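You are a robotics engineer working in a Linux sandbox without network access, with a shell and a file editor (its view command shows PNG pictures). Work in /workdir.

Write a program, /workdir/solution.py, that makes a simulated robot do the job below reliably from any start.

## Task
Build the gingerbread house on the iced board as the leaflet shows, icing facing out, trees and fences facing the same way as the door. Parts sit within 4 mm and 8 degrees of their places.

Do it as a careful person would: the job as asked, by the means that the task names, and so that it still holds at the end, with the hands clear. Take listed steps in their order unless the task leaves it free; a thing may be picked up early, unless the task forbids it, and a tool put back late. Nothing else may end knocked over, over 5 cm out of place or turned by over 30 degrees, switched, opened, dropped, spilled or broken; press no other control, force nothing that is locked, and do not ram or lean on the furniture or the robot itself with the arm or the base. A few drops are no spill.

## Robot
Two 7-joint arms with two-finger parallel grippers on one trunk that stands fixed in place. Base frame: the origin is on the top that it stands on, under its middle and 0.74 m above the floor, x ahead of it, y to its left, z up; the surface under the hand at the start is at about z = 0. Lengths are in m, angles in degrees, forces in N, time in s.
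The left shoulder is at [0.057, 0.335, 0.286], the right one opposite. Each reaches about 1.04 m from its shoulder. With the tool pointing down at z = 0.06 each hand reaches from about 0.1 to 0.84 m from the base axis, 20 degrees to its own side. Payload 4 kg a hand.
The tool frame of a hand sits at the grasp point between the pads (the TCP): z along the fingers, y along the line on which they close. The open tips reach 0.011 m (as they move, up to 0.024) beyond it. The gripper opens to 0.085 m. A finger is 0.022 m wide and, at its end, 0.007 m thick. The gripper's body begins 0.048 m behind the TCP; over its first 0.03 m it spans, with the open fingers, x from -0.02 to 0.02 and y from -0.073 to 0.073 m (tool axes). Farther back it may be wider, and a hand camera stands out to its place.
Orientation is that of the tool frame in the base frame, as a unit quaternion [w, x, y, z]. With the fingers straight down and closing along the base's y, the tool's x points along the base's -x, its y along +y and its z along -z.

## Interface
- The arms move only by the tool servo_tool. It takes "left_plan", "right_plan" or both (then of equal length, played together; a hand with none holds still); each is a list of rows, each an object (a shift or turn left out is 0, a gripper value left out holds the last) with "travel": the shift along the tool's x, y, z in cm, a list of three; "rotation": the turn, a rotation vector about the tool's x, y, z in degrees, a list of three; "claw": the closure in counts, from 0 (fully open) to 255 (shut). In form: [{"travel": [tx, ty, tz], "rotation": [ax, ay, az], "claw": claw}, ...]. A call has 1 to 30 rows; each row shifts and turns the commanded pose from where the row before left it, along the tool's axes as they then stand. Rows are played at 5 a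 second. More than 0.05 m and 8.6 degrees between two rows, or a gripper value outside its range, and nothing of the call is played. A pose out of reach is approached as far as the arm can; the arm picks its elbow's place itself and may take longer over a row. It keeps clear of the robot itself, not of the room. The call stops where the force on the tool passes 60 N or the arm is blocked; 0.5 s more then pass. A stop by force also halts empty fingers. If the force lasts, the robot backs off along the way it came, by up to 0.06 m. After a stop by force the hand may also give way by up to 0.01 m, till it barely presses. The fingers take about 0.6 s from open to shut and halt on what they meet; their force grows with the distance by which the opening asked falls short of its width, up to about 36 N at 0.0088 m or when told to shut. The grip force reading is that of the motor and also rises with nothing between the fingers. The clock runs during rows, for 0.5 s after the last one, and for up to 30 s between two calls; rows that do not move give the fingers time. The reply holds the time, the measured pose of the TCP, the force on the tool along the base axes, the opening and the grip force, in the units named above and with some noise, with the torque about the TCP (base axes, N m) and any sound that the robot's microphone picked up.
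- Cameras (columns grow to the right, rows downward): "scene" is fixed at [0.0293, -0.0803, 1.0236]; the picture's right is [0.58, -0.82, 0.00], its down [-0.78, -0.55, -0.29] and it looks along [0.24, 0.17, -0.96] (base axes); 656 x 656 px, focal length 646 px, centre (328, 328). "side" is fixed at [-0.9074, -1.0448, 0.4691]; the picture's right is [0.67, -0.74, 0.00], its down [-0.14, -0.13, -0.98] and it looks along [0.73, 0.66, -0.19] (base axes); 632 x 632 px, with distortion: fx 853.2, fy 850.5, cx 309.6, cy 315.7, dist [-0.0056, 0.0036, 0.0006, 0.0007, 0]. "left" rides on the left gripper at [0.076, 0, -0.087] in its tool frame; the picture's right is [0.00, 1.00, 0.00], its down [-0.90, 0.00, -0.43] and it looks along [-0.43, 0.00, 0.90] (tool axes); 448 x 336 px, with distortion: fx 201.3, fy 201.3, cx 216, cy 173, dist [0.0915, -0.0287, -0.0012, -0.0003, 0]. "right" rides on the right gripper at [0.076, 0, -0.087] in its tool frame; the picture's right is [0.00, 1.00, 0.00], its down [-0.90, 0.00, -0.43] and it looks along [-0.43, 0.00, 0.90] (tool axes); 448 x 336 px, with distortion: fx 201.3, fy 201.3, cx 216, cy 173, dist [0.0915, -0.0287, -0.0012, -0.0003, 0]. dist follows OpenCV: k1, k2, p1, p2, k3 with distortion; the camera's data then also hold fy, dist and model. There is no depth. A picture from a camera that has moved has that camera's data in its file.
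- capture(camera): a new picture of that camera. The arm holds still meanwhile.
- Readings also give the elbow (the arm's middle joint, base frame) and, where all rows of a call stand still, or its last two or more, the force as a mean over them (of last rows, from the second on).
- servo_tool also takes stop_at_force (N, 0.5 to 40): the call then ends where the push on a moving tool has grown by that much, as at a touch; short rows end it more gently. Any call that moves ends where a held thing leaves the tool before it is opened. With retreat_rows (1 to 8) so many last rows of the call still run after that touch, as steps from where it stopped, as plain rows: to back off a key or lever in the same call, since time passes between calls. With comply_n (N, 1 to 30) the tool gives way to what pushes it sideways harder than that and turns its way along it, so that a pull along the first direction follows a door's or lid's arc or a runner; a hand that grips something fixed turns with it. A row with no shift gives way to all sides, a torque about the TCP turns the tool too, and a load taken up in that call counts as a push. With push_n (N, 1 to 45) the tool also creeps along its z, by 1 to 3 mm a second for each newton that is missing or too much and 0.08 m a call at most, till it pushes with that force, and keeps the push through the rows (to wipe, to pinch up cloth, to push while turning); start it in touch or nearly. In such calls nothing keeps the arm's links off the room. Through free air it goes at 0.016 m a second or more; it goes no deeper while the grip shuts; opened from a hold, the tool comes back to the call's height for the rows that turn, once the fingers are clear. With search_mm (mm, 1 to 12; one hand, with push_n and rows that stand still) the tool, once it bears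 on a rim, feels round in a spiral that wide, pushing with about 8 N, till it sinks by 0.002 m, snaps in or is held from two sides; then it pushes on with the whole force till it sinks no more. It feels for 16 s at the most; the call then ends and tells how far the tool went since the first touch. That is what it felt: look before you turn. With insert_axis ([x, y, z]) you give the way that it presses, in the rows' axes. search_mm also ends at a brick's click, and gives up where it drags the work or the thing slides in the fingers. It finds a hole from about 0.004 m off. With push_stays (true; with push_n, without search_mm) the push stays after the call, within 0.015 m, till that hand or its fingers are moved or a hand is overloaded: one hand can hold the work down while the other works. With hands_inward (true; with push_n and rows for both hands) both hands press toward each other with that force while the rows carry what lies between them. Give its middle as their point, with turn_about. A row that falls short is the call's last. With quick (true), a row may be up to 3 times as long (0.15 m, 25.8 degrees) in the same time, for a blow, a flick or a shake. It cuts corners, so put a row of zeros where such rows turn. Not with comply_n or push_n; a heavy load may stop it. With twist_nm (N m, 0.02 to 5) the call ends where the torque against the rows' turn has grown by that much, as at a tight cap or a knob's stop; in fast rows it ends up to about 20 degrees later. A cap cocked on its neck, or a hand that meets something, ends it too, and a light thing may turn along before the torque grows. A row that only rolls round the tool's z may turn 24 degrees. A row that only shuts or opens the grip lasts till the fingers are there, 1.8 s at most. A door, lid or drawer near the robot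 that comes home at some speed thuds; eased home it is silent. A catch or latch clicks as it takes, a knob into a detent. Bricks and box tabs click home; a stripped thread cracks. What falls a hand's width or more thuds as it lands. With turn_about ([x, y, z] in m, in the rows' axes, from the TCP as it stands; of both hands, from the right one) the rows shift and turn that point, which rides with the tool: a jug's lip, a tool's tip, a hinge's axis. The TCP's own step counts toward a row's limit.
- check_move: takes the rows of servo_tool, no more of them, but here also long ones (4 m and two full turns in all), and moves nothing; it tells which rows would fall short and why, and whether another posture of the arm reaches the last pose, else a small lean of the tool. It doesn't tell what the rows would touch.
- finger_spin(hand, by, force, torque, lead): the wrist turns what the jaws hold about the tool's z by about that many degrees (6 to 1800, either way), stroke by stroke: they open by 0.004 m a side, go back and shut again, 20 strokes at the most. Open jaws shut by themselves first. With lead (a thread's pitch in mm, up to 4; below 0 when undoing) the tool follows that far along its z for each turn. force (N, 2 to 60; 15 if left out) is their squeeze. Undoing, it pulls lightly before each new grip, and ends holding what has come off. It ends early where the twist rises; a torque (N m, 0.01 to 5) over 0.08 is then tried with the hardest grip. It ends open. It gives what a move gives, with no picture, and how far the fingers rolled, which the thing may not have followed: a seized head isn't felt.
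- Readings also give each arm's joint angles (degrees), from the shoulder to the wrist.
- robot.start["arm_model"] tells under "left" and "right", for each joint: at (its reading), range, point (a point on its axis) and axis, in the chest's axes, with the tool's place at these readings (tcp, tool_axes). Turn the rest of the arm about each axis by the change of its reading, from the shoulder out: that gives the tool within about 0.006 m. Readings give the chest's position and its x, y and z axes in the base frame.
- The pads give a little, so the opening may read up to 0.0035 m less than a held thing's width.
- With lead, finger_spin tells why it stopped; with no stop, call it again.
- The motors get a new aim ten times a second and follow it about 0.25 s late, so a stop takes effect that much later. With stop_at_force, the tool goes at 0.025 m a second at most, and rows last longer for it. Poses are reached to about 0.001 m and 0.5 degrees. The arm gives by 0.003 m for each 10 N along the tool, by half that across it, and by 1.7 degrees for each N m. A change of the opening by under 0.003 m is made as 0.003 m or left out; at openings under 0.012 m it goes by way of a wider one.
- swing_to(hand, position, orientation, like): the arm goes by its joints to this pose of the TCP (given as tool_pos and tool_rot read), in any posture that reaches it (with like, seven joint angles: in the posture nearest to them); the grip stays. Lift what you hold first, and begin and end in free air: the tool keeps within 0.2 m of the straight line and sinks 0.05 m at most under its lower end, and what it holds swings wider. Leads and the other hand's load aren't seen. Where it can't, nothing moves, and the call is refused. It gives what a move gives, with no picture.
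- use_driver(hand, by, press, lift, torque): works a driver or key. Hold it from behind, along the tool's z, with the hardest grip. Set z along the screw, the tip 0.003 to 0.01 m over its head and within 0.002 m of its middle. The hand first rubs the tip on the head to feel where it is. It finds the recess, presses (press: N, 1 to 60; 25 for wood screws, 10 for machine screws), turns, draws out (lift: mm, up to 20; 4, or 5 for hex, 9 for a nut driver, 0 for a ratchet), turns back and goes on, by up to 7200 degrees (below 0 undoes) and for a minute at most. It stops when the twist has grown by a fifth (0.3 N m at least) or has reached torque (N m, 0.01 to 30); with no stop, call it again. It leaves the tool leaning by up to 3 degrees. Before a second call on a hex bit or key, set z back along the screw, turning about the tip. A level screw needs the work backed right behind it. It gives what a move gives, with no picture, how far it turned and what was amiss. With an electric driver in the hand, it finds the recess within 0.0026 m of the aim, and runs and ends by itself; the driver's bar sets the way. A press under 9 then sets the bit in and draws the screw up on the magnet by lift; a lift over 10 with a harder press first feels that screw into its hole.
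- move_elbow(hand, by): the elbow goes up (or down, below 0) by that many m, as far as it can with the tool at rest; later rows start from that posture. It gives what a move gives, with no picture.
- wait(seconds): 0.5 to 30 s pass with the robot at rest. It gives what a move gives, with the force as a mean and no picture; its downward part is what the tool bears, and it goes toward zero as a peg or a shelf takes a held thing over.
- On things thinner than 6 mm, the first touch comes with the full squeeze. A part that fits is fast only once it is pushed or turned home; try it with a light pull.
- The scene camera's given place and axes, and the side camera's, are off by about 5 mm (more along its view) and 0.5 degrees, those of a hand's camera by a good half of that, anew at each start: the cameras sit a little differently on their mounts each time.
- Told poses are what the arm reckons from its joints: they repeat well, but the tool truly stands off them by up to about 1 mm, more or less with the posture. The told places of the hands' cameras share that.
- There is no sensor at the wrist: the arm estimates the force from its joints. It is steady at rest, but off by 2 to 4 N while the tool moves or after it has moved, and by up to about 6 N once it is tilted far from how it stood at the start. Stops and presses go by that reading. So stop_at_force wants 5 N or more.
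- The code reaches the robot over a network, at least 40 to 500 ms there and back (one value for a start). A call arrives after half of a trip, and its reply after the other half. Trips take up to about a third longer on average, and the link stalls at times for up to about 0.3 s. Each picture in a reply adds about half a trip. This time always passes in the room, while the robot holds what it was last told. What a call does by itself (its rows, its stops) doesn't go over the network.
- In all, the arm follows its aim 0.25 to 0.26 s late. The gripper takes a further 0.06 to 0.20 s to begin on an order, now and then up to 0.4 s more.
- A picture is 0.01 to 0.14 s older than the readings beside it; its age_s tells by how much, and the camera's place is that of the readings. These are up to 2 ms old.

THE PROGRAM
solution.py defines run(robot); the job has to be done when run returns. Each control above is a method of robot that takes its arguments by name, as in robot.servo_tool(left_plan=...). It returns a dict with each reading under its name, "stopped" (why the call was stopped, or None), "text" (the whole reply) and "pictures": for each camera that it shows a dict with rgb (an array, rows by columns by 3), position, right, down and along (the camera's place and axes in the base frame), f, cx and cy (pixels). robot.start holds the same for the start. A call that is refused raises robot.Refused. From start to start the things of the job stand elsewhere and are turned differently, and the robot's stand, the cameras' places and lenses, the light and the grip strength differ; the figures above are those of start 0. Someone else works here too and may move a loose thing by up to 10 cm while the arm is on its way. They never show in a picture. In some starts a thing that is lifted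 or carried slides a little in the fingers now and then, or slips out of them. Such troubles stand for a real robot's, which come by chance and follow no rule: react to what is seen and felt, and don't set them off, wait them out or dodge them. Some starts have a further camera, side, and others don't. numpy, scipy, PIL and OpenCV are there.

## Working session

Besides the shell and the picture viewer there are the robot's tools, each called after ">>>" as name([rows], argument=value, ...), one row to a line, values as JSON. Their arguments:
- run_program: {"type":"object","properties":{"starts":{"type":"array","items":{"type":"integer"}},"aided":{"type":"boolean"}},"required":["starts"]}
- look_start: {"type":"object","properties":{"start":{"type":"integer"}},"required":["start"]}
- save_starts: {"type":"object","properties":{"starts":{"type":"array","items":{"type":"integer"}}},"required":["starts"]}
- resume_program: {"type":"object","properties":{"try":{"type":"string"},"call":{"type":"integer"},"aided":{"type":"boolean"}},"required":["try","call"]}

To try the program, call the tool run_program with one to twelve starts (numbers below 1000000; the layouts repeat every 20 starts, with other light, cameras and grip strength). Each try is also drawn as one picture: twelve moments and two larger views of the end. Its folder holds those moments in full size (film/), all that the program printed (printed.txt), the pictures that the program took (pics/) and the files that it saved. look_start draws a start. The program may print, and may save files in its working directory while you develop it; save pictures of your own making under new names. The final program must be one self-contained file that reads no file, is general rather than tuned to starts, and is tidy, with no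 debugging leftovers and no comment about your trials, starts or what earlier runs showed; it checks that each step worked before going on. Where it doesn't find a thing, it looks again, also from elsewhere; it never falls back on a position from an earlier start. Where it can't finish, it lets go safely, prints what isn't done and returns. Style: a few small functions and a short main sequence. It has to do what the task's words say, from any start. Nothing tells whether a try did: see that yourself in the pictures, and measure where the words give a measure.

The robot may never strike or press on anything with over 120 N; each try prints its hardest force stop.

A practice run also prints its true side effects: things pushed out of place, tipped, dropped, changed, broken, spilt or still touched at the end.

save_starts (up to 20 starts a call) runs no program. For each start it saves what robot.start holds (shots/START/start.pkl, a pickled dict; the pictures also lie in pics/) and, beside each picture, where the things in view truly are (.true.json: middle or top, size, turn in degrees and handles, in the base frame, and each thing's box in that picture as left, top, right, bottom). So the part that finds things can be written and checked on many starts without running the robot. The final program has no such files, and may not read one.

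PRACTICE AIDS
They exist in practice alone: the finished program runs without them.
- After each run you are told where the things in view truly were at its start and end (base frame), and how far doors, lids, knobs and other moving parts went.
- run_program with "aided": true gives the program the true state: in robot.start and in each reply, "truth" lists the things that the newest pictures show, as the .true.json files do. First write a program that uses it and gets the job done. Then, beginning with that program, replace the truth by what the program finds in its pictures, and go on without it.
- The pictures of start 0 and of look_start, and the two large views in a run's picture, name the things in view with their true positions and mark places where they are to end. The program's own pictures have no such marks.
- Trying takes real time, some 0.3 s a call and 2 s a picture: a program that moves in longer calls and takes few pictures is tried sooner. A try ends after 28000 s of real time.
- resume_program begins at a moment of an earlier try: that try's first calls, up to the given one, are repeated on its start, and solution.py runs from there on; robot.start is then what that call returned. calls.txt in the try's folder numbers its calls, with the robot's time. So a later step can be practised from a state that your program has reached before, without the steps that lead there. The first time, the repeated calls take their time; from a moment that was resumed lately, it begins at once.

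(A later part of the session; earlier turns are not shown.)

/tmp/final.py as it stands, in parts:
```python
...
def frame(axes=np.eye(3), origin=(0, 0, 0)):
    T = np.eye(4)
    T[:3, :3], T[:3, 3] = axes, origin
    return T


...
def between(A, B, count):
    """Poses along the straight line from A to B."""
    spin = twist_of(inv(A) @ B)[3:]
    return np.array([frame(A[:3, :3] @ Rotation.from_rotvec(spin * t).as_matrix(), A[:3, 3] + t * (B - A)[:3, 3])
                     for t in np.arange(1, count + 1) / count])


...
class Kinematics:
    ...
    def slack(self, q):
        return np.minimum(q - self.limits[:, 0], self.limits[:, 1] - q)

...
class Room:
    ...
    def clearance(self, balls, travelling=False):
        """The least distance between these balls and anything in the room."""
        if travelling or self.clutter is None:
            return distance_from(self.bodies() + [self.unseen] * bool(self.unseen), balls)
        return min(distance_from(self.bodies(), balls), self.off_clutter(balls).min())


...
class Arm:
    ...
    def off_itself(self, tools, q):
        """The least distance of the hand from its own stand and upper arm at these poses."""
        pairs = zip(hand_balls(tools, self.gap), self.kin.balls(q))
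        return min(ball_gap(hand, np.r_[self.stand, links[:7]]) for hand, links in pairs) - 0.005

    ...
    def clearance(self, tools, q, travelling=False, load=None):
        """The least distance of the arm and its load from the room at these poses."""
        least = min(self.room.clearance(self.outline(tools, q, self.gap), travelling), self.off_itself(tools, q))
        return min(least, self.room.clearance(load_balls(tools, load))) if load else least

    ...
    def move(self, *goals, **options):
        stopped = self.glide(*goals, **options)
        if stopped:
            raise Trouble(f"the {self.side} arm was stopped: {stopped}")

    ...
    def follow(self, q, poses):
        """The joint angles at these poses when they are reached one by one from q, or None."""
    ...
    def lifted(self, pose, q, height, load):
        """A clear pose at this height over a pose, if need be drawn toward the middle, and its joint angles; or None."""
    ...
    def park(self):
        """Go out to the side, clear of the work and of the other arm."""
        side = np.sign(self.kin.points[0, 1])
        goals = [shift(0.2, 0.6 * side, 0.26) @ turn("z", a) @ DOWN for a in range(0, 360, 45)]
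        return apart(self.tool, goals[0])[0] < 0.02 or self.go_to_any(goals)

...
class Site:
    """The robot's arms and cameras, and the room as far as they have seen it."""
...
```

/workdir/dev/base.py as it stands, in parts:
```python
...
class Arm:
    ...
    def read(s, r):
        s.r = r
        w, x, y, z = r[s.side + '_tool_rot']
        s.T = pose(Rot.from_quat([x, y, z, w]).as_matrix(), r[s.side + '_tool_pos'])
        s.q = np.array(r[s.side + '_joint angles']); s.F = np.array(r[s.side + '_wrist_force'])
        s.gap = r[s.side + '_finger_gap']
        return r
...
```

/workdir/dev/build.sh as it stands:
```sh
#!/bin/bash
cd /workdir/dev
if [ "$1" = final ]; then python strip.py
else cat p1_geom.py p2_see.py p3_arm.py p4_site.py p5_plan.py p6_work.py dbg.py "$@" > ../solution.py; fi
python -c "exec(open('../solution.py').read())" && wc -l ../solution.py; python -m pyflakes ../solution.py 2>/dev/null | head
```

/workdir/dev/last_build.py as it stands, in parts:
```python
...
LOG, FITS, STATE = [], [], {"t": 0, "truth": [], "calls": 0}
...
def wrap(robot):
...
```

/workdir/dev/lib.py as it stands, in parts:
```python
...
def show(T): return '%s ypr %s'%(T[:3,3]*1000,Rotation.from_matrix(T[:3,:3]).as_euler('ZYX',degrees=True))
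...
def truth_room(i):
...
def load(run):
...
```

```bash
cd /workdir; cat dev/dbg.py dev/res.sh dev/lib.py dev/r.py dev/sub.py; tail -75 runs/052_start116/calls.txt | cut -c1-200 | head -5; ls runs/052_start116/pics | tail -3
```

```text
import pickle, time
np.set_printoptions(precision=2, suppress=True, linewidth=220)
LOG, FITS, STATE = [], [], {"t": 0, "truth": [], "calls": 0}
STOP_AT_TROUBLE = False
def show(T): return '%s ypr %s' % ((T[:3, 3] * 1000).round(1), Rotation.from_matrix(T[:3, :3]).as_euler('ZYX', degrees=True).round(1))
Match.__repr__ = lambda m: "%s %d/%d" % (m.pose is not None and show(m.pose), m.met, m.due)
def say(*a):
    line = ' '.join(map(str, ('%4.0f #%d p%d' % (STATE["t"], STATE["calls"], len(LOG)), *a)))
    open('say.txt', 'a').write(line + '\n')
    if any(k in line for k in ('!!', 'MISSING', 'cpu')): print(line[:110], flush=True)
NAMES = {id(s): n for n, s in list(globals().items()) if isinstance(s, Shape)}
def body(b): return (NAMES.get(id(b.shape)) or [g for g in range(100) if gripper(g) is b.shape][0], b.pose.copy())
def keep(shot, tag):
    shot.index = len(LOG)
    LOG.append(dict(tag=tag, told=shot.told, png=cv2.imencode('.png', shot.rgb.astype(np.uint8))[1], focal=shot.focal, centre=shot.centre, dist=shot.dist,
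                    hands=[body(b) for b in shot.hands], balls=shot.balls, room=[body(b) for b in STATE["site"].room.pieces()] if "site" in STATE else []))
def note_fit(shots, part, guess, pose, room):
    FITS.append(dict(shots=[s.index for s in shots], nudges=[s.nudge for s in shots], part=NAMES[id(part)], guess=guess, pose=pose, board=room.board.pose.copy(), pieces=[body(b) for b in room.pieces()]))
def dump(site):
    cams = dict(scene=site.camera, left=site.arms[0].camera, right=site.arms[1].camera)
    pickle.dump(dict(shots=LOG, fits=FITS, cams={k: (c.mount, c.white) for k, c in cams.items()}, fixed=[body(b) for b in site.room.fixed], board=site.room.board and site.room.board.pose,
                     clutter=site.room.clutter and site.room.clutter.data.astype(np.float32)), open('log.pkl', 'wb'))
    say("cpu %.0f" % time.process_time())
def heard(arm):
    r = arm.reply; STATE["t"] = r["time"]
    lines = [l for l in r["text"].splitlines() if "heard" in l]
    if lines or r["stopped"]: say("  !!", arm.side, r["stopped"], lines)
import os
RESUME = os.environ.get("RESUME") or None
def unbody(b): return Body(globals()[b[0]], b[1])
def wrap(robot):
    class Spy:
        def __getattr__(self, name):
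            f = getattr(robot, name)
            if name not in ("servo_tool", "capture", "swing_to", "wait"): return f
            def call(**k):
                STATE["calls"] += 1
                r = f(**k)
                if "truth" in r: STATE["truth"] = merge(r["truth"], STATE["truth"])
                return r
            return call
    spy = Spy(); spy.start = robot.start
    if RESUME:
        STATE["saved"] = pickle.load(open(RESUME, 'rb')); STATE["calls"] = STATE["saved"]["calls"]
        spy.start = {**STATE["saved"]["start"], **{k: v for k, v in spy.wait(seconds=0.5).items() if k != "pictures"}}
    STATE["start"] = {k: v for k, v in spy.start.items()}; STATE["truth"] = spy.start.get("truth", [])
    return spy
def merge(new, old):
    keep_old = [u for u in old if not any(t["name"] == u["name"] for t in new) or (sum(t["name"] == u["name"] for t in new) < sum(t["name"] == u["name"] for t in old)
                and min(norm(np.subtract(t["centre"], u["centre"])) for t in new if t["name"] == u["name"]) == max(min(norm(np.subtract(t["centre"], v["centre"])) for t in new if t["name"] == u["name"]) for v in old if v["name"] == u["name"]))]
    return new + keep_old
def save_state(site):
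    r = site.room
    if r.clutter is None: return
    pickle.dump(dict(start=STATE["start"], calls=STATE["calls"], claws=[a.claw for a in site.arms], clutter=r.clutter.data.astype(np.float32),
                     cams=[(c.mount, c.white) for c in (site.camera, site.arms[0].camera, site.arms[1].camera)], shares=[b.share for b in r.loose],
                     **{k: [body(b) for b in v] for k, v in dict(loose=r.loose, built=r.built, fixed=r.fixed[1:], two=[r.board, r.unseen]).items()}), open('state%d.pkl' % len(r.built), 'wb'))
def begin(site, steps):
    STATE["site"] = site
    if RESUME:
        def restore():
            d, r = STATE["saved"], site.room
            r.loose, r.built, more, (r.board, r.unseen) = [[unbody(b) for b in d[k]] for k in ("loose", "built", "fixed", "two")]
            r.fixed += more; r.clutter = cKDTree(d["clutter"])
            for b, s in zip(r.loose, d["shares"]): b.share = s
            for c, (m, w) in zip((site.camera, site.arms[0].camera, site.arms[1].camera), d["cams"]): c.mount, c.white = m, w
            for a, c in zip(site.arms, d["claws"]): a.claw = c
            for b, s in zip(r.built, steps): b.step = s
            del steps[:len(r.built)]
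            del steps[LIMIT:]
        restore(); site.surveyed = site.up_to_date = True
LIMIT = 12
def error(site, piece):
    ts = [t for t in STATE["truth"] if piece.shape.name.split()[-1] in t["name"]]
    if not ts: return ''
    t = min(ts, key=lambda t: norm(piece.middle - t["centre"]))
    return 'err %s tilt %s' % (((piece.middle - t["centre"]) * 1000).round(1), t.get("tilt"))
def state(arm, tag=''):
    r = arm.reply
    say('    [%s] %s F=%s gap=%.1f grip=%.1f' % (tag, show(inv(arm.aim) @ arm.tool), r[arm.side + '_wrist_force'], arm.gap * 1000, arm.grip))
def audit(site):
    ts = STATE["truth"]; b = [t for t in ts if t["name"] == "iced board"]
    if not b: return ''
    B = shift(*b[0]["centre"][:2], 0.018) @ turn("z", b[0]["yaw"]); out = []
    for step in leaflet_steps()[:len(site.room.built)]:
        c = carry(B @ step.seat, step.part.middle)
        t = min([t for t in ts if step.part.name.split()[-1] in t["name"]], key=lambda t: norm(c - t["centre"]))
        out.append('%s%s/%s' % (step.part.name[:2], ((t["centre"] - c) * 1000).round().astype(int), t["tilt"]))
    return ' '.join(out)
#!/bin/bash
# res.sh RUN N LIMIT : build a version that resumes from state N of RUN
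cd /workdir/dev; echo "RESUME = '/workdir/runs/$1/state$2.pkl'; LIMIT = $3" > r.py; ./build.sh r.py
python -c "import pickle; print('call', pickle.load(open('/workdir/runs/$1/state$2.pkl','rb'))['calls'])"
import pickle,json,time,sys,glob
exec(''.join(open('/workdir/dev/'+f).read() for f in ('p1_geom.py','p2_see.py','p3_arm.py','p5_plan.py')))
from mont import mont
np.set_printoptions(precision=2,suppress=True,linewidth=200)
def heard(a): pass
def keep(s,t): return s
def show(T): return '%s ypr %s'%(T[:3,3]*1000,Rotation.from_matrix(T[:3,:3]).as_euler('ZYX',degrees=True))
def draw(shot,items,sc=3,crop=None,mask=None):
    im=cv2.resize(shot.rgb.astype(np.uint8),None,fx=sc,fy=sc,interpolation=cv2.INTER_CUBIC)
    for shape,T in items:
        p=shot.pixels(shape.rim(carry(inv(T),shot.pose[:3,3]))[0],T)
        for q in (p+.5)*sc-.5: cv2.circle(im,tuple(int(round(a*4)) for a in q),3,(0,255,255),-1,cv2.LINE_AA,2)
    if mask is not None:
        m=cv2.resize(mask,None,fx=sc,fy=sc,interpolation=cv2.INTER_NEAREST); im[cv2.Canny(m*255,50,100)>0]=(255,0,255)
    if crop:
        c=(shot.pixels(items[0][0].middle,items[0][1])*sc).astype(int); c=np.clip(c,crop,np.array(im.shape[1::-1])-crop); im=im[c[1]-crop:c[1]+crop,c[0]-crop:c[0]+crop]
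    return im
def truth(i):
    seen={}
    for f in glob.glob(f'/workdir/shots/{i%20}/pics/*.true.json'):
        for t in json.load(open(f))['things']: seen[(t['name'],tuple(t['centre']))]=t
    return list(seen.values())
PARTS={'door gable':GABLE,'window gable':GABLE,'gingerbread wall':WALL,'biscuit tree':TREE,'biscuit fence':FENCE,'roof slab':SLAB,'biscuit chimney':CHIMNEY,'red lollipop':LOLLIPOP}
def truth_pose(t):
    p=PARTS[t['name']]; yaw=t['yaw']+(90 if p is SLAB else 0)
    if p is LOLLIPOP: return shift(*t['centre'][:2])@turn('z',yaw+LOLLI_YAW)@shift(*-carry(p.rest,p.middle)*[1,1,0])@p.rest
    return shift(*t['centre'][:2])@turn('z',yaw)@p.rest
LOLLI_YAW=270
class Fake:
    def __init__(s,i): s.start=pickle.load(open(f'/workdir/shots/{i}/start.pkl','rb'))
def truth_room(i):
    room=Room(); rb=Fake(i); arms=[Arm(rb,s,room) for s in ('left','right')]; arms[0].other,arms[1].other=arms[::-1]
    pts=[np.array([[5,5,5.]])]
    for t in truth(i):
        if t['name']=='gingerbread leaflet':
            leaf=shift(*t['centre'][:2])@turn('z',t['yaw']+90)@shift(x=-.0965)
            room.fixed+=[Body(LEAFLET,leaf),Body(WINDOW_WALL,leaf)]; room.unseen=Body(UNSEEN,leaf)
        elif t['name']=='iced board': room.board=Body(BOARD,shift(*t['centre'][:2],.018)@turn('z',t['yaw']))
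        elif t['name'] in PARTS:
            b=Body(PARTS[t['name']],truth_pose(t)); b.door=t['name']=='door gable'; room.loose.append(b)
        else:
            sz=np.array(t['size'])+[.012,.012,.012]; g=np.stack(np.meshgrid(*[np.arange(-a/2,a/2,d) for a,d in zip(sz,(.006,.006,.012))]),-1).reshape(-1,3)
            pts.append(carry(shift(*t['centre'])@turn('z',t['yaw']),g))
    if not room.unseen:
        leaf=shift(room.board.pose[0,3]+.14,room.board.pose[1,3]); room.fixed+=[Body(LEAFLET,leaf),Body(WINDOW_WALL,leaf)]; room.unseen=Body(UNSEEN,leaf)
    room.clutter=cKDTree(np.concatenate(pts))
    return room,arms
exec(open('/workdir/dev/p4_site.py').read())
def say(*a): print(*a)
def unbody(b): return Body(gripper(b[0]) if isinstance(b[0],int) else globals()[b[0]],b[1])
def load(run):
    D=pickle.load(open(glob.glob(f'/workdir/runs/{run}/log.pkl')[0],'rb')); cams={}
    for k,(m,w) in D['cams'].items(): cams[k]=Camera(spread(3,.4)); cams[k].mount,cams[k].white=m,w
    S=[]
    for d in D['shots']:
        P=d['told']; s=Shot(dict(right=P[:3,0],down=P[:3,1],along=P[:3,2],position=P[:3,3],rgb=cv2.imdecode(d['png'],1),f=d['focal'][0],fy=d['focal'][1],cx=d['centre'][0],cy=d['centre'][1],dist=d['dist']),cams[d['tag']],[unbody(b) for b in d['hands']],d['balls'])
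        s.room=[unbody(b) for b in d['room']]; s.tag=d['tag']; S.append(s)
    for f in D['fits']:
        for k,n in zip(f['shots'],f['nudges']): S[k].nudge=n
        f['part']=globals()[f['part']]; f['pieces']=[unbody(b) for b in f['pieces']]; f['S']=[S[k] for k in f['shots']]
    return D,S
def fitpics(f,sc=4,crop=300,mask=True):
    return [draw(s,[(f['part'],f['pose']),(BOARD,f['board'])],sc,crop,s.hiding(f['part'],f['pose'],f['pieces']) if mask else None) for s in f['S']]
def log_room(run,p):
    D,S=load(run); i=int(run.split('start')[1]); room=Room(); rb=Fake(i%20); arms=[Arm(rb,s,room) for s in ('left','right')]; arms[0].other,arms[1].other=arms[::-1]
    room.fixed=[unbody(b) for b in D['fixed']]; room.post=room.fixed[0]; room.unseen=Body(UNSEEN,room.fixed[1].pose); room.board=Body(BOARD,D['board']); room.clutter=cKDTree(D['clutter'])
    for b in S[p-1].room: (room.built if abs(carry(inv(room.board.pose),b.middle)[:2]).max()<.1 else room.loose).append(b)
    return room,arms,D,S
def state_room(run,n):
    d=pickle.load(open(f'/workdir/runs/{run}/state{n}.pkl','rb'))
    class R: start=d['start']; Refused=KeyError
    site=Site(R); r=site.room
    r.loose,r.built,more,(r.board,r.unseen)=[[unbody(b) for b in d[k]] for k in ("loose","built","fixed","two")]
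    r.fixed+=more; r.clutter=cKDTree(d["clutter"])
    for b,s in zip(r.built,leaflet_steps()): b.step=s
    return site
def pose_arm(arm,hand,q):
    arm.tool=arm.aim=hand[1]; arm.gap=hand[0]*MM; arm.q=arm.kin.solve(arm.tool[None],[q])[0][0]
RESUME = '/workdir/runs/041_start56/state9.pkl'; LIMIT = 1
def begin(site, steps, begin=begin):
    begin(site, steps)
    r = site.room
    for where in WHERE:
        piece = choose(site, steps[0])
        if where == "rack":
            site.overview()
            rack = max([t for t in STATE["truth"] if "rack" in t["name"]], key=lambda t: t["centre"][1])
            spot = shift(rack["centre"][0], rack["centre"][1], 0.018) @ turn("z", rack["yaw"])
        else:
            spot = r.board.pose @ shift(0.0, -0.088, 0.002)
        best = None
        for a in (0, 180, 20, 160, -20, 200):
            part = LOLLIPOP; rest = part.rest
            pose = spot @ turn("z", a + 7) @ shift(*-carry(rest, part.middle) * [1, 1, 0]) @ rest
            rise = [inv(rest) @ up(mm) @ rest for mm in (40, 10, 5)]
            aside = Step("x", part, inv(r.board.pose) @ shift(z=0.002) @ pose, [Way(rise[:1], rise[1:])])
            p = next(plans(site.arms, aside, piece), None)
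            if p and (best is None or p.cost < best[0]): best = p.cost, aside
        aside = best[1]
        plan = take(site, aside, piece)
        lay_down(plan.arm, r.board.pose @ aside.seat, plan.q_entry)
        r.loose = [p for p in r.loose if p.shape is not LOLLIPOP]
        clear_hands(site); site.survey(0.0)
        if not any(p.shape is LOLLIPOP for p in r.loose): site.survey(0.03)
WHERE = ("board",)
def put_right(*a): pass
def sub(f,a,b,n=1):
    s=open(f).read(); assert s.count(a)>=1,(f,a); open(f,'w').write(s.replace(a,b) if n==0 else s.replace(a,b,n))
def cut(f,a,b,new):
    s=open(f).read(); i=s.index(a); j=s.index(b,i) if b else len(s); open(f,'w').write(s[:i]+new+s[j:])
678 1440.0 s servo_tool
679 1440.1 s capture
680 1441.6 s servo_tool
681 1453.5 s swing_to
682 1454.5 s servo_tool
800_scene.png
803_right.json
803_right.png
```

>>> save_starts(starts=[115,116])

```text
shots/115: start.pkl, pics/000_scene.true.json, pics/000_right.true.json, pics/000_left.true.json, pics/000_side.true.json
shots/116: start.pkl, pics/000_scene.true.json, pics/000_right.true.json, pics/000_left.true.json, pics/000_side.true.json
```

```bash
cd /workdir; ls runs/052_start115/pics | head -20; cat runs/052_start115/pics/$(ls runs/052_start115/pics | grep right.json | head -2 | tail -1); ls shots; cat dev/p2_see.py | sed -n 1,400p
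```

```text
000_left.json
000_left.png
000_right.json
000_right.png
000_scene.json
000_scene.png
000_side.json
000_side.png
001_scene.json
001_scene.png
004_left.json
004_left.png
005_right.json
005_right.png
009_scene.json
009_scene.png
014_left.json
014_left.png
016_left.json
016_left.png
{"position": [0.2827, -0.3731, 0.377], "right": [-0.002, 1.0, -0.0002], "down": [0.9027, 0.0019, 0.4304], "along": [0.4304, 0.0007, -0.9027], "f": 201.3, "cx": 216.0, "cy": 173.0, "fy": 201.3, "dist": [0.0915, -0.0287, -0.0012, -0.0003, 0], "model": "radial", "age_s": 0.038}0
1
10
11
115
116
12
13
14
15
16
17
18
19
2
3
4
5
6
7
8
9


# ---------------------------------------------------------------- pictures

SPHERE = unit(np.indices((3, 3, 3)).reshape(3, -1).T - 1)


def ramp(value, zero, one):
    return np.clip((value - zero) / (one - zero), 0, 1)


class Camera:
    """What has been learnt about one camera: the error of its told pose and its white."""

    def __init__(self, doubt):
        self.mount, self.doubt, self.white = np.eye(4), doubt, np.ones(3)


class Shot:
    """A picture, with the grippers (bodies) and arm links (balls) as they stood."""

    def __init__(self, data, camera, hands, balls):
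        u, _, v = np.linalg.svd(np.column_stack([data["right"], data["down"], data["along"]]))
        self.told, self.camera, self.hands, self.balls = frame(u @ v, data["position"]), camera, hands, balls
        self.rgb = data["rgb"].astype(np.float32)
        self.focal = np.array([data["f"], data.get("fy", data["f"])])
        self.centre = np.array([data["cx"], data["cy"]])
        self.dist = data.get("dist", np.zeros(5))
        self.nudge, self.maps = np.eye(4), {}

    @property
    def pose(self):
        return self.told @ self.camera.mount @ self.nudge

    def pixels(self, points, T=np.eye(4)):
        q = carry(inv(self.pose) @ T, points)
        x, y = np.moveaxis((q[..., :2] / q[..., 2:].clip(1e-3)).clip(-1.7, 1.7), -1, 0)
        k1, k2, p1, p2, k3 = self.dist
        r = x * x + y * y
        s = r.clip(max=2.5)
        g = 1 + s * (k1 + s * (k2 + s * k3))
        bent = np.stack([x * g + 2 * p1 * x * y + p2 * (r + 2 * x * x), y * g + p1 * (r + 2 * y * y) + 2 * p2 * x * y], -1)
        return bent * self.focal + self.centre

    def covered(self, bodies, margin=3):
        """Mask of the pixels that these bodies or the robot may cover."""
        mask = np.zeros(self.rgb.shape[:2], np.uint8)
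        for body in list(bodies) + self.hands:
            for prism in body.shape.prisms:
                if carry(inv(self.pose) @ body.pose, prism.corners)[..., 2].max() > 0:
                    near, far = np.round(self.pixels(prism.corners, body.pose)).astype(np.int32)
                    sides = np.stack([near, np.roll(near, 1, 0), np.roll(far, 1, 0), far], 1)
                    for face in (near, far, *sides):
                        cv2.fillPoly(mask, [face], 1)
        depth = carry(inv(self.pose), self.balls[:, :3])[:, 2]
        for ball in self.balls[depth > self.balls[:, 3]]:
            cv2.fillConvexPoly(mask, cv2.convexHull(self.pixels(ball[:3] + ball[3] * SPHERE).astype(np.int32)), 1)
        mask[:2], mask[-2:], mask[:, :2], mask[:, -2:] = 1, 1, 1, 1
        return cv2.dilate(mask, np.ones((2 * margin + 1,) * 2, np.uint8))

    def hiding(self, shape, T, bodies):
        """Per pixel: 1 where a shape's outline may be hidden or mistaken, 2 where a wall's icing may be hidden too."""
        eye = self.pose[:3, 3]
        reach = norm(carry(T, shape.skin) - eye, axis=1).max()
        alike = ("red", "green") if shape is LOLLIPOP else (shape.colour,)
        mask = self.covered([b for b in bodies if b.shape.colour in alike or norm(b.middle - eye) < reach])
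        return mask + self.covered([b for b in bodies if carry(inv(T), b.middle)[1] < 0], 2) if shape is WALL else mask

    def likeness(self, colour):
        """How much each pixel looks like a colour, 0 to 1."""
        if not self.maps:
            rgb = cv2.GaussianBlur(self.rgb, (0, 0), 0.6) / self.camera.white.astype(np.float32)
            r, g, b = np.log(rgb + 5).transpose(2, 0, 1)
            u, v = r - g, b - g
            self.maps = {
                "brown": ramp(u, 0.27, 0.42) * ramp(u + v, 0.48, 0.34) * ramp(u + v, -0.3, -0.12),
                "red": ramp(u, 0.32, 0.5) * ramp(u + 1.5 * v, 0.08, 0.26),
                "green": ramp(u, -0.08, -0.28) * ramp(v, -0.1, -0.3),
                "yellow": ramp(u + v, -0.35, -0.6) * ramp(u, -0.05, 0.08),
                "white": rgb.min(2) / np.percentile(rgb.min(2), 98),
                "wood": ramp(u, 0.04, 0.09) * ramp(u, 0.36, 0.28) * ramp(v, -0.03, -0.08) * ramp(v, -0.5, -0.4),
            }
        return self.maps[colour]

    def bare(self):
        """How much each pixel looks like the bare table."""
        r, g, b = np.log(cv2.GaussianBlur(self.rgb, (0, 0), 1.2) + 5).transpose(2, 0, 1)
        wood = (self.likeness("wood") > 0.9) & (self.likeness("white") < 0.6) & (self.covered([]) == 0)
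        if wood.sum() < 500:
            return self.likeness("wood").astype(np.float32)
        off = np.hypot(r - g - np.median((r - g)[wood]), b - g - np.median((b - g)[wood]))
        return (ramp(off, 0.075, 0.05) * (g < np.median(g[wood]) + 0.45)).astype(np.float32)

    def filled(self, colour):
        """The likeness with the thin lines of icing closed."""
        image = self.likeness(colour).astype(np.float32)
        if colour in ("brown", "green", "red"):
            return cv2.morphologyEx(image, cv2.MORPH_CLOSE, np.ones((5, 5), np.uint8))
        return image.clip(max=1)


def sample(image, pixels, order=1):
    return map_coordinates(image, np.moveaxis(pixels[..., ::-1], -1, 0), order=order, mode="nearest")


def find_edges(shot, colour, pixels, normals, reach):
    """Where each normal leaves the colour, in pixels from its start, and whether it clearly does."""
    steps = np.arange(-reach - 2.5, reach + 2.6, 0.5)
    line = pixels[:, None] + steps[:, None] * normals[:, None]
    if colour == "any":
        profile = np.stack([np.log(sample(shot.rgb[..., c], line) + 5) for c in range(3)], -1)
    else:
        profile = sample(shot.likeness(colour), line)
    three = (profile[:, :-2] + profile[:, 1:-1] + profile[:, 2:]) / 3
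    fall, sharp, steps = three[:, :-6] - three[:, 6:], profile[:, 3:-5] - profile[:, 5:-3], steps[4:-4]
    if colour == "any":
        fall, sharp = np.sqrt(norm(fall, axis=2)), np.sqrt(norm(sharp, axis=2))
    best = np.argmax((fall + 0.5 * sharp) * (1 - 0.3 * abs(steps) / reach), axis=1)
    clear = fall[np.arange(len(best)), best] > (0.15 if colour == "white" else 0.4)
    offset = steps[best]
    for _ in range(2):
        line = pixels[:, None] + (offset[:, None] + np.linspace(-2, 2, 9))[..., None] * normals[:, None]
        rgb = np.stack([sample(shot.rgb[..., c], line) for c in range(3)], -1)
        contrast = rgb[:, 0] - rgb[:, -1]
        share = ((rgb - rgb[:, -1:]) * contrast[:, None]).sum(2) / ((contrast ** 2).sum(1)[:, None] + 1)
        offset = offset + (share[:, 1:-1].sum(1) / 2 - 1.75).clip(-0.8, 0.8)
    return offset, clear


def find_icing(shot, pixels, normals, reach):
    """Where each normal crosses a line of icing, in pixels from its start, and whether it clearly does."""
    steps = np.arange(-reach - 2, reach + 2.1, 0.5)
    profile = sample(shot.rgb[..., 2], pixels[:, None] + steps[:, None] * normals[:, None]) + 5
    windows = np.lib.stride_tricks.sliding_window_view(profile, 9, axis=1)
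    ridge = np.log(windows[..., 3:6].mean(2) / windows[..., [0, -1]].max(2))
    rows, best = np.arange(len(pixels)), np.argmax(ridge * (1 - 0.3 * abs(steps[4:-4]) / reach), axis=1)
    mass = (windows[rows, best] - windows[rows, best][:, [0, -1]].max(1, keepdims=True)).clip(1e-3)
    return steps[4:-4][best] + mass @ np.linspace(-2, 2, 9) / mass.sum(1), ridge[rows, best] > 0.25


def visible_rim(shot, shape, T, mask, floor):
    """Of the outline that nothing hides: pixels, normals, colours, how far a twist moves each along its normal, and
    how much each counts, which is little on an edge that is seen end on."""
    eye = carry(inv(T), shot.pose[:3, 3])
    points, out, along, colours = shape.rim(eye)
    pixels = shot.pixels(points, T)
    tangent = unit(shot.pixels(points + 1e-4 * along, T) - pixels)
    normals = tangent[:, ::-1] * [1, -1]
    normals *= np.sign(((shot.pixels(points + 1e-4 * out, T) - pixels) * normals).sum(1))[:, None]
    slope = np.stack([((shot.pixels(points + 1e-5 * e, T) - pixels) * normals).sum(1) for e in np.eye(3)], 1) / 1e-5
    worth = ramp(norm(np.cross(along, unit(points - eye)), axis=1), 0.1, 0.6)
    free = (sample(mask, pixels, 0) <= (colours == "icing")) & (carry(T, points)[:, 2] > floor)
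    return pixels[free], normals[free], colours[free], np.c_[slope, np.cross(points, slope)][free], worth[free]


def equations(jacobian, colours, offset, weight):
    """Normal equations for a small motion, allowing for the whole outline looking a little swollen or shrunk."""
    rows = np.c_[jacobian, colours != "icing", offset]
    sums = rows.T * weight @ rows
    sums -= np.outer(sums[6], sums[6]) / (sums[6, 6] + 0.4 ** -2)
    return sums[:6, :6], sums[:6, 7]


def measure(shot, shape, T, mask, reach, floor=-1.0):
    """Normal equations for moving the shape onto its edges, and counts of edges met and due."""
    pixels, normals, colours, jacobian, worth = visible_rim(shot, shape, T, mask, floor)
    offset, clear = np.zeros(len(pixels)), np.zeros(len(pixels), bool)
    for colour in set(colours):
        own = colours == colour
        lines = pixels[own], normals[own], reach
        offset[own], clear[own] = find_icing(shot, *lines) if colour == "icing" else find_edges(shot, colour, *lines)
    weight = worth * clear / (1 + (offset / (0.3 * reach)) ** 2) / (0.5 * reach) ** 2
    return *equations(jacobian, colours, offset, weight), worth[clear & (abs(offset) < 1.2)].sum(), worth.sum()


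def loosened(hessian, gradient, shot, T, slack):
    """The same equations, allowing for the camera's pose being a little off in this shot."""
    to_shape = adjoint(inv(T) @ shot.pose)
    damp = inv(np.eye(6) + hessian @ to_shape @ np.diag(slack ** 2) @ to_shape.T)
    return damp @ hessian, damp @ gradient


SLACK = spread(0.3, 0.06)


def prior_for(shape, sigma):
    to_centre = adjoint(shift(*-shape.middle))
    return to_centre.T @ np.diag(sigma ** -2.0) @ to_centre


@dataclass
class Match:
    """A fitted pose, with the numbers of outline points that meet an edge and that are in view."""
    pose: np.ndarray = None
    met: float = 0
    due: float = 0

    @property
    def share(self):
        return self.met / max(self.due, 12)

    @property
    def evidence(self):
        return self.met - 0.5 * (self.due - self.met)


def fit(shots, shape, guess, sigma, bodies=(), reaches=(6, 4, 3, 2, 1.5, 1.5), floor=-1.0, slack=SLACK):
    """The pose near a guess (sigma: in the shape's axes) that lays the outline on the pictures' edges."""
    masks = [shot.hiding(shape, guess, bodies) for shot in shots]
    T, prior = guess, prior_for(shape, sigma)
    for reach in reaches:
        hessian, gradient, met, due = prior.copy(), prior @ twist_of(inv(T) @ guess), 0, 0
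        for shot, mask in zip(shots, masks):
            h, g, m, d = measure(shot, shape, T, mask, reach, floor)
            h, g = loosened(h, g, shot, T, slack)
            hessian, gradient, met, due = hessian + h, gradient + g, met + m, due + d
        T = T @ motion(np.linalg.solve(hessian, gradient))
    return Match(T, met, due)


def best_fit(shots, shape, guesses, sigma, bodies=(), **options):
    """The best match from several first guesses."""
    fits = [fit(shots, shape, T, sigma, bodies, **options) for T in guesses]
    return max(fits, key=lambda found: found.evidence, default=Match())


def insight(shot, shape, T, room):
    """How much a picture would tell about the pose of a shape on the board, as a normal matrix."""
    *_, colours, jacobian, worth = visible_rim(shot, shape, T, shot.hiding(shape, T, room.pieces()), room.icing)
    return equations(jacobian, colours, np.zeros(len(colours)), worth)[0]


def face_colours(shot, piece, bodies):
    """Of the face that a flat piece shows: whether it is the -y one, whether it is iced, and whether it has a red door."""
    eye = carry(inv(piece.pose), shot.pose[:3, 3])
    points = piece.shape.filling(2 * MM, 2.4 * MM) * [1, 0, 1] + [0, np.sign(eye[1]) * 3.5 * MM, 0]
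    pixels = shot.pixels(points, piece.pose)
    nearer = [b for b in bodies if carry(inv(piece.pose), b.middle)[1] * np.sign(eye[1]) > 0.01]
    free = (sample(shot.covered(nearer, 1), pixels, 0) == 0) & (points[:, 2] > piece.shape.sunk + 3 * MM)
    door = free & (abs(points[:, 0]) < 8 * MM) & (abs(points[:, 2] - 31 * MM) < 9 * MM)
    icing = (sample(shot.likeness(piece.shape.colour), pixels[free]) < 0.6).sum() / max(free.sum(), 1)
    red = (sample(shot.likeness("red"), pixels[door]) > 0.5).sum() / max(door.sum(), 1)
    return eye[1] < 0, icing, red


def calibrate(shots, board):
    """Adjust the cameras' mounts and the board's pose to all these pictures of the board."""
    cameras = list(dict.fromkeys(shot.camera for shot in shots))
    masks, guess = [shot.covered([]) for shot in shots], board
    prior = np.concatenate([spread([20, 20, 0.7], [0.1, 0.1, 5])] + [c.doubt for c in cameras]) ** -2.0
    for reach in (9, 7, 5, 3, 2, 1.5, 1.5):
        drift = np.concatenate([twist_of(inv(board) @ guess)] + [-twist_of(c.mount) for c in cameras])
        hessian, gradient = np.diag(prior), prior * drift
        for shot, mask in zip(shots, masks):
            h, g = loosened(*measure(shot, BOARD, board, mask, reach)[:2], shot, board, SLACK)
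            link, k = np.eye(6, len(prior)), 6 + 6 * cameras.index(shot.camera)
            link[:, k:k + 6] = -adjoint(inv(board) @ shot.pose)
            hessian, gradient = hessian + link.T @ h @ link, gradient + link.T @ g
        steps = np.linalg.solve(hessian, gradient).reshape(-1, 6)
        board = board @ motion(steps[0])
        for camera, step in zip(cameras, steps[1:]):
            camera.mount = camera.mount @ motion(step)
    return board


def balance_white(shots, board):
    """Take each camera's white from the board."""
    for camera in {shot.camera for shot in shots}:
        colours = []
        for shot in (shot for shot in shots if shot.camera is camera):
            pixels = shot.pixels(BOARD.probes()[0], board)
            pixels = pixels[sample(shot.covered([]), pixels, 0) == 0]
            colours.append(np.column_stack([sample(shot.rgb[..., c], pixels) for c in range(3)]))
            shot.maps = {}
        colours = np.concatenate(colours)
        if len(colours) > 20:
            camera.white = np.median(colours, axis=0) / np.median(colours[:, 1])


CELL = 3 * MM
TABLE = np.stack(np.meshgrid(np.arange(-0.2, 0.85, CELL), np.arange(-0.8, 0.8, CELL), indexing="ij"), -1)


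class Overlay:
    """Several pictures laid over each other on level planes above the table."""

    def __init__(self, shots, bodies=()):
        self.shots, self.layers = shots, {}
        self.clear = [1.0 - shot.covered(bodies, 1).astype(np.float32) for shot in shots]

    def votes(self, images, z):
        """Per cell at this height: the sum of the images over the views that see it, and their number."""
        total, count = 0, 0
        coarse, cells = np.insert(TABLE[::4, ::4], 2, z, axis=-1), np.indices(TABLE.shape[:2], np.float32)[::-1] / 4
        for shot, image, clear in zip(self.shots, images, self.clear):
            pixels = cv2.remap(shot.pixels(coarse).astype(np.float32), *cells, cv2.INTER_LINEAR, borderMode=cv2.BORDER_REPLICATE)
            seen = cv2.remap(clear, pixels, None, cv2.INTER_NEAREST)
            total, count = total + seen * cv2.remap(image, pixels, None, cv2.INTER_LINEAR), count + seen
        return total, count

    def layer(self, colour, z):
        key = colour, round(z / 0.006) * 0.006
        if key not in self.layers:
            total, count = self.votes([shot.filled(colour) for shot in self.shots], key[1])
            self.layers[key] = (total / count.clip(min(1.5, len(self.shots)))) ** 2
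        return self.layers[key]

    def whiteness(self, points):
        """The share of these points' sightings in which they look white."""
        white = [sample(shot.likeness("white"), shot.pixels(points))[sample(clear, shot.pixels(points), 0) > 0]
                 for shot, clear in zip(self.shots, self.clear)]
        return ramp(np.concatenate(white), 0.4, 0.6).sum() / max(sum(map(len, white)), 1)

    def clutter(self):
        """Points up to a hand's height at which most of the views do not see the bare table."""
        images, points, standing = [shot.bare() for shot in self.shots], [], True
        for z in np.arange(0.006, 0.11, 0.012):
            total, count = self.votes(images, z)
            standing = standing & (total < 0.4 * count)
            solid = cv2.morphologyEx(standing.astype(np.uint8), cv2.MORPH_OPEN, np.ones((4, 4), np.uint8))[::2, ::2] > 0
            points.append(np.insert(TABLE[::2, ::2][solid], 2, z, 1))
        return np.concatenate(points)

    def search(self, shape, rest, count, floor=0.0, angles=np.arange(0, 360, 5), where=True):
        """The likeliest poses of a shape that lies as in rest, at any place and heading."""
        inside, outside, colours = shape.probes()
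        centre = carry(rest, shape.middle) * [1, 1, 0]
        inside, outside = carry(rest, inside) - centre, carry(rest, outside) - centre
        keep = inside[:, 2] > floor
        inside, outside, colours = inside[keep], outside[keep], colours[keep]
        core = np.argmin(norm(inside[:, :2], axis=1) + (colours != shape.colour))
        near = np.ones((2 * int(norm(inside[core, :2]) / CELL) + 1,) * 2, np.uint8)
        likely = (cv2.dilate(self.layer(colours[core], inside[core, 2]), near) > 0.3) & where
        likely[:50], likely[-40:], likely[:, :50], likely[:, -50:] = 0, 0, 0, 0
        if likely.sum() > 12000:
            likely[::2], likely[:, ::2] = 0, 0
        cells = np.flatnonzero(likely)
        turns, score = np.array([turn("z", a)[:2, :3] for a in angles]), np.zeros((len(angles), len(cells)), np.float32)
        for points, weight in ((inside, 1.0), (outside, -1.0)):
            for point, colour in zip(points, colours):
                offsets = np.round(turns @ point / CELL).astype(int) @ [TABLE.shape[1], 1]
                score += weight / len(points) * self.layer(colour, max(point[2], 0)).take(cells + offsets[:, None], mode="clip")
        places, found = TABLE.reshape(-1, 2)[cells], []
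        while len(found) < count and score.size and score.max() > 0.05:
            a, c = np.unravel_index(score.argmax(), score.shape)
            found.append(shift(*places[c]) @ turn("z", angles[a]) @ shift(*-centre) @ rest)
            period = 360 if shape in (BOARD, LOLLIPOP) else 180
            alike = abs((angles - angles[a] + period / 2) % period - period / 2) < 25
            score[np.ix_(alike, norm(places - places[c], axis=1) < 0.02)] = 0
            score[:, norm(places - places[c], axis=1) < 0.05] *= 0.8 if shape is LOLLIPOP else 1
        return found
```

```bash
cd /workdir/dev; cat > t115.py <<'E'
exec(open('lib.py').read())
import json
from PIL import Image
def truth(i):
    seen={}
    for f in glob.glob(f'/workdir/shots/{i}/pics/*.true.json'):
        for t in json.load(open(f))['things']: seen[(t['name'],tuple(t['centre']))]=t
    return list(seen.values())
room,arms=truth_room(115)
for a in arms: print(a.side, show(a.tool), a.q, a.kin.limits.T)
L,R=arms
goal=frame(R.tool[:3,:3],(min(R.tool[0,3],.36),R.tool[1,3],.29))
q=R.follow(R.q,between(R.tool,goal,8)); print(q)
R.tool=R.aim=goal; R.q=q[-1]
print('slack',R.kin.slack(R.q),'off itself',R.off_itself([goal],R.q[None]),'clear',R.clearance([goal],R.q[None],True))
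print([show(b.pose) for b in room.fixed])
for h in (0,.17,.32): print(h,R.lifted(goal,R.q,h,None))
E
python t115.py; cat ../runs/052_start115/pics/000_right.json
```

```text
left [454.7  70.1 250.3] ypr [180.   0. 180.] [ 17.5  27.1 -24.4  84.5  11.5  70.9 136.7] [[-175. -126. -175.    2. -175. -117. -175.]
 [ 175.  126.  175.  145.  175.  117.  175.]]
right [ 497.7 -373.8  322. ] ypr [-179.89    0.    180.  ] [  37.6   28.4   70.5   83.6  -26.7   86.6 -147.8] [[-175. -126. -175.    2. -175. -117. -175.]
 [ 175.  126.  175.  145.  175.  117.  175.]]
[[  40.46   26.29   71.88   87.36  -25.01   84.47 -147.82]
 [  43.51   24.05   73.46   91.04  -23.21   82.38 -148.16]
 [  46.82   21.68   75.23   94.58  -21.25   80.32 -148.81]
 [  50.53   19.15   77.26   97.99  -19.07   78.29 -149.87]
 [  54.87   16.36   79.69  101.29  -16.57   76.27 -151.45]
 [  60.28   13.16   82.79  104.48  -13.56   74.26 -153.83]
 [  68.07    9.1    87.41  107.57   -9.54   72.24 -157.65]
 [  85.84    4.98  102.14  110.54   -5.16   70.58 -161.83]]
slack [ 89.16 121.02  72.86  34.46 169.84  46.42  13.17] off itself 0.11984271305833075 clear 0.05
['[0. 0. 0.] ypr [0. 0. 0.]', '[482.5 -80.    0. ] ypr [0. 0. 0.]', '[482.5 -80.    0. ] ypr [0. 0. 0.]']
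0 (array([[-1.  , -0.  ,  0.  ,  0.36],
       [-0.  ,  1.  ,  0.  , -0.37],
       [ 0.  ,  0.  , -1.  ,  0.29],
       [ 0.  ,  0.  ,  0.  ,  1.  ]]), array([  85.84,    4.98,  102.14,  110.54,   -5.16,   70.58, -161.83]))
0.17 (array([[-1.  , -0.  ,  0.  ,  0.36],
       [-0.  ,  1.  ,  0.  , -0.37],
       [ 0.  ,  0.  , -1.  ,  0.29],
       [ 0.  ,  0.  ,  0.  ,  1.  ]]), array([  85.84,    4.98,  102.14,  110.54,   -5.16,   70.58, -161.83]))
0.32 (array([[-1.  , -0.  ,  0.  ,  0.36],
       [-0.  ,  1.  ,  0.  , -0.37],
       [ 0.  ,  0.  , -1.  ,  0.32],
       [ 0.  ,  0.  ,  0.  ,  1.  ]]), array([  89.44,    8.37,  109.88,  106.03,   -8.08,   76.96, -157.41]))
{"position": [0.4207, -0.3733, 0.4087], "right": [-0.0016, 1.0, 0.0002], "down": [0.903, 0.0013, 0.4295], "along": [0.4295, 0.0008, -0.903], "f": 201.3, "cx": 216.0, "cy": 173.0, "fy": 201.3, "dist": [0.0915, -0.0287, -0.0012, -0.0003, 0], "model": "radial", "age_s": 0.028}
```

```bash
cd /workdir/dev; cat > r.py <<'E'
def run(robot):
    robot = wrap(robot)
    site = Site(robot); STATE["site"] = site
    for arm in site.arms:
        print(arm.side, show(arm.tool), arm.q)
        arm.move(frame(arm.tool[:3, :3], (min(arm.tool[0, 3], 0.36), arm.tool[1, 3], 0.29)))
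        print(arm.side, show(arm.tool), arm.q, arm.kin.slack(arm.q).min(), arm.lifted(arm.aim, arm.q, 0, None) is not None)
    for arm in site.arms:
        print(arm.park(), arm.q)
E
./build.sh r.py
```

```text
2039 ../solution.py
```

>>> run_program(starts=[115])

```text
start 115: the program ran to its end; ended at 10 s after 4 calls; force stops 0; side effects: none; picture: runs/054_start115/film.png
truly, at the start (base frame, m): iced board middle [0.336, -0.081, 0.009], turned -84.0 degrees; door gable middle [0.413, 0.135, 0.059], turned -88.0 degrees; window gable middle [0.408, 0.275, 0.059], turned -88.0 degrees; gingerbread wall middle [0.348, 0.273, 0.038], turned -88.0 degrees; biscuit tree middle [0.363, -0.258, 0.041], turned -86.0 degrees; biscuit fence middle [0.305, -0.29, 0.025], turned -86.0 degrees; gingerbread wall middle [0.353, 0.133, 0.038], turned -88.0 degrees; biscuit tree middle [0.368, -0.333, 0.041], turned -86.0 degrees; biscuit fence middle [0.312, -0.39, 0.025], turned -86.0 degrees; red lollipop middle [0.406, -0.283, 0.008], turned -153.0 degrees; roof slab middle [0.17, 0.221, 0.012], turned -142.0 degrees; roof slab middle [0.149, 0.101, 0.012], turned -95.0 degrees; biscuit chimney middle [0.188, -0.312, 0.019], turned 147.0 degrees; gingerbread leaflet middle [0.579, -0.08, 0.133], turned -90.0 degrees; biscuit rack middle [0.38, 0.204, 0.009], turned -88.0 degrees; chilled dough log middle [0.365, -0.5, 0.04], turned -90.0 degrees
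truly, at the end (base frame, m): iced board middle [0.336, -0.081, 0.009], turned -84.0 degrees; door gable middle [0.413, 0.135, 0.059], turned -88.0 degrees; window gable middle [0.408, 0.275, 0.059], turned -88.0 degrees; gingerbread wall middle [0.348, 0.273, 0.038], turned -88.0 degrees; biscuit tree middle [0.363, -0.258, 0.041], turned -86.0 degrees; biscuit fence middle [0.305, -0.29, 0.025], turned -86.0 degrees; gingerbread wall middle [0.353, 0.133, 0.038], turned -88.0 degrees; biscuit tree middle [0.368, -0.333, 0.041], turned -86.0 degrees; biscuit fence middle [0.312, -0.39, 0.025], turned -86.0 degrees; red lollipop middle [0.406, -0.283, 0.008], turned -153.0 degrees; roof slab middle [0.17, 0.221, 0.012], turned -142.0 degrees; roof slab middle [0.149, 0.101, 0.012], turned -95.0 degrees; biscuit chimney middle [0.188, -0.312, 0.019], turned 147.0 degrees; chilled dough log middle [0.365, -0.5, 0.04], turned -90.0 degrees; biscuit rack middle [0.338, -0.338, 0.009], turned -86.0 degrees; clear barrel middle [0.365, -0.59, 0.05], turned -90.0 degrees
left [454.7  70.1 250.3] ypr [180.   0. 180.] [ 17.5  27.1 -24.4  84.5  11.5  70.9 136.7]
left [359.1  70.1 290. ] ypr [180.    0.1 180. ] [ 19.3  15.4 -28.   93.8   7.6  72.6 131.4] 43.599999999999994 True
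right [ 497.7 -373.8  322. ] ypr [-179.9    0.   180. ] [  37.6   28.4   70.5   83.6  -26.7   86.6 -147.8]
right [ 359.6 -373.6  289.6] ypr [-179.8    0.1 -180. ] [  72.3   -3.5   79.1  110.7    3.6   69.9 -174.2] 0.8000000000000114 False
True [-53.    2.6  10.5 113.2  -0.6  64.3  63.6]
False [  72.3   -3.5   79.1  110.7    3.6   69.9 -174.2]
```

```bash
cd /workdir; sed -n 555,640p runs/052_start116/calls.txt | awk '{printf "%s:%s:%s ", $1,$2,substr($4,1,5)}'; echo; ls runs/052_start116/pics/*.png | xargs -n1 basename | tail -90 | tr '\n' ' '; cat dev/pm.py dev/pc.py dev/mont.py
```

```text
555:1092.4:swing 556:1093.5:servo 557:1095.1:servo 558:1096.5:swing 559:1099.2:swing 560:1101.4:swing 561:1102.4:servo 562:1102.5:captu 563:1104.3:servo 564:1107.7:swing 565:1108.7:servo 566:1108.9:captu 567:1111.9:swing 568:1112.0:captu 569:1114.6:swing 570:1114.8:captu 571:1117.0:swing 572:1117.2:captu 573:1121.2:swing 574:1121.3:captu 575:1126.8:swing 576:1127.0:captu 577:1129.5:swing 578:1136.0:swing 579:1141.8:swing 580:1141.9:captu 581:1144.8:swing 582:1144.9:captu 583:1157.2:swing 584:1157.4:captu 585:1160.0:swing 586:1160.2:captu 587:1163.0:swing 588:1163.2:captu 589:1167.2:swing 590:1167.3:captu 591:1172.8:swing 592:1173.0:captu 593:1175.6:swing 594:1175.7:captu 595:1199.4:swing 596:1203.4:swing 597:1203.5:captu 598:1234.6:servo 599:1236.3:servo 600:1237.8:swing 601:1238.9:servo 602:1240.5:servo 603:1243.8:swing 604:1246.8:swing 605:1250.0:swing 606:1253.1:swing 607:1253.2:captu 608:1255.0:servo 609:1258.4:swing 610:1259.4:servo 611:1259.6:captu 612:1262.6:swing 613:1263.6:servo 614:1263.8:captu 615:1266.8:swing 616:1266.9:captu 617:1269.1:swing 618:1269.2:captu 619:1274.1:swing 620:1274.2:captu 621:1276.9:swing 622:1277.1:captu 623:1280.1:swing 624:1285.5:swing 625:1290.1:swing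 626:1290.3:captu 627:1293.2:swing 628:1294.3:servo 629:1294.4:captu 630:1295.9:servo 631:1307.9:swing 632:1309.1:servo 633:1309.2:captu 634:1312.1:swing 635:1312.2:captu 636:1314.5:swing 637:1314.6:captu 638:1319.5:swing 639:1319.6:captu 640:1322.4:swing 
517_left.png 519_right.png 520_left.png 526_right.png 527_left.png 529_right.png 530_left.png 533_right.png 534_left.png 542_right.png 550_left.png 571_left.png 573_left.png 575_left.png 577_left.png 579_left.png 582_left.png 584_left.png 588_right.png 592_right.png 594_right.png 596_right.png 598_right.png 600_right.png 602_right.png 604_scene.png 614_left.png 618_left.png 620_left.png 622_left.png 624_left.png 626_left.png 629_left.png 633_right.png 635_right.png 637_right.png 639_right.png 641_right.png 643_right.png 645_right.png 647_scene.png 650_right.png 661_left.png 665_left.png 668_left.png 670_left.png 672_left.png 674_left.png 676_left.png 680_right.png 683_right.png 688_right.png 690_right.png 692_right.png 694_right.png 696_right.png 698_scene.png 701_right.png 713_left.png 717_left.png 720_left.png 722_left.png 724_left.png 726_left.png 728_left.png 732_right.png 735_right.png 739_right.png 741_right.png 743_right.png 745_right.png 747_right.png 750_scene.png 753_right.png 763_left.png 768_left.png 771_left.png 773_left.png 775_left.png 777_left.png 779_left.png 783_right.png 786_right.png 790_right.png 792_right.png 794_right.png 796_right.png 798_right.png 800_scene.png 803_right.png import sys,cv2,numpy as np
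run=sys.argv[1]; cols=int(sys.argv[2]); sc=float(sys.argv[3]); ims=[]
import glob
for n in sys.argv[4:]:
    f=glob.glob(f'/workdir/runs/{run}/pics/{int(n):03d}_*.png')[0]; im=cv2.imread(f); im=cv2.resize(im,(int(448*sc),int(336*sc)),interpolation=cv2.INTER_CUBIC)
    cv2.putText(im,f.split('/')[-1][:-4],(5,18),0,.6,(0,255,255),2); ims.append(im)
while len(ims)%cols: ims.append(ims[0]*0)
cv2.imwrite('/workdir/v/a.png',np.vstack([np.hstack(ims[i:i+cols]) for i in range(0,len(ims),cols)]))
import sys,cv2,numpy as np
cols=int(sys.argv[1]); ims=[]
for a in sys.argv[2:]:
    f,x,y,h=a.split(','); x,y,h=int(x),int(y),int(h); im=cv2.imread('/workdir/runs/'+f+'.png')
    im=cv2.copyMakeBorder(im,h,h,h,h,0)[y:y+2*h,x:x+2*h]; im=cv2.resize(im,(520,520),interpolation=cv2.INTER_CUBIC); im=(255*(im/255.)**.7).astype(np.uint8)
    cv2.putText(im,f,(5,18),0,.6,(0,255,255),2); ims.append(im)
while len(ims)%cols: ims.append(ims[0]*0)
cv2.imwrite('/workdir/v/a.png',np.vstack([np.hstack(ims[i:i+cols]) for i in range(0,len(ims),cols)]))
import pickle,cv2,numpy as np,sys
def mont(ims,out,cols=3,sc=1.0):
    ims=[cv2.resize(np.ascontiguousarray(i[:,:,::-1]),None,fx=sc,fy=sc,interpolation=cv2.INTER_CUBIC) for i in ims]
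    h=max(i.shape[0] for i in ims); w=max(i.shape[1] for i in ims)
    rows=(len(ims)+cols-1)//cols
    M=np.zeros((rows*h,cols*w,3),np.uint8)
    for k,i in enumerate(ims):
        M[k//cols*h:k//cols*h+i.shape[0],k%cols*w:k%cols*w+i.shape[1]]=i
    cv2.imwrite(out,M)
```

```bash
cd /workdir; sed -n 520,556p runs/052_start116/calls.txt | awk '{printf "%s:%s:%s ", $1,$2,substr($4,1,5)}'; echo; cd dev; python pm.py 052_start116 3 1.1 534 542 550 571 573 575 588 592 650
```

```text
520:996.9:captu 521:999.4:swing 522:999.6:captu 523:1011.9:swing 524:1012.1:captu 525:1015.3:swing 526:1015.5:captu 527:1017.6:swing 528:1017.8:captu 529:1022.5:swing 530:1022.6:captu 531:1025.3:swing 532:1025.4:captu 533:1028.3:swing 534:1030.7:swing 535:1033.0:swing 536:1033.1:captu 537:1034.9:servo 538:1038.3:swing 539:1039.5:servo 540:1039.7:captu 541:1051.9:swing 542:1052.1:captu 543:1055.2:swing 544:1055.3:captu 545:1057.5:swing 546:1057.6:captu 547:1062.3:swing 548:1062.5:captu 549:1065.1:swing 550:1065.2:captu 551:1068.2:swing 552:1068.4:captu 553:1089.4:servo 554:1091.0:servo 555:1092.4:swing 556:1093.5:servo 
```

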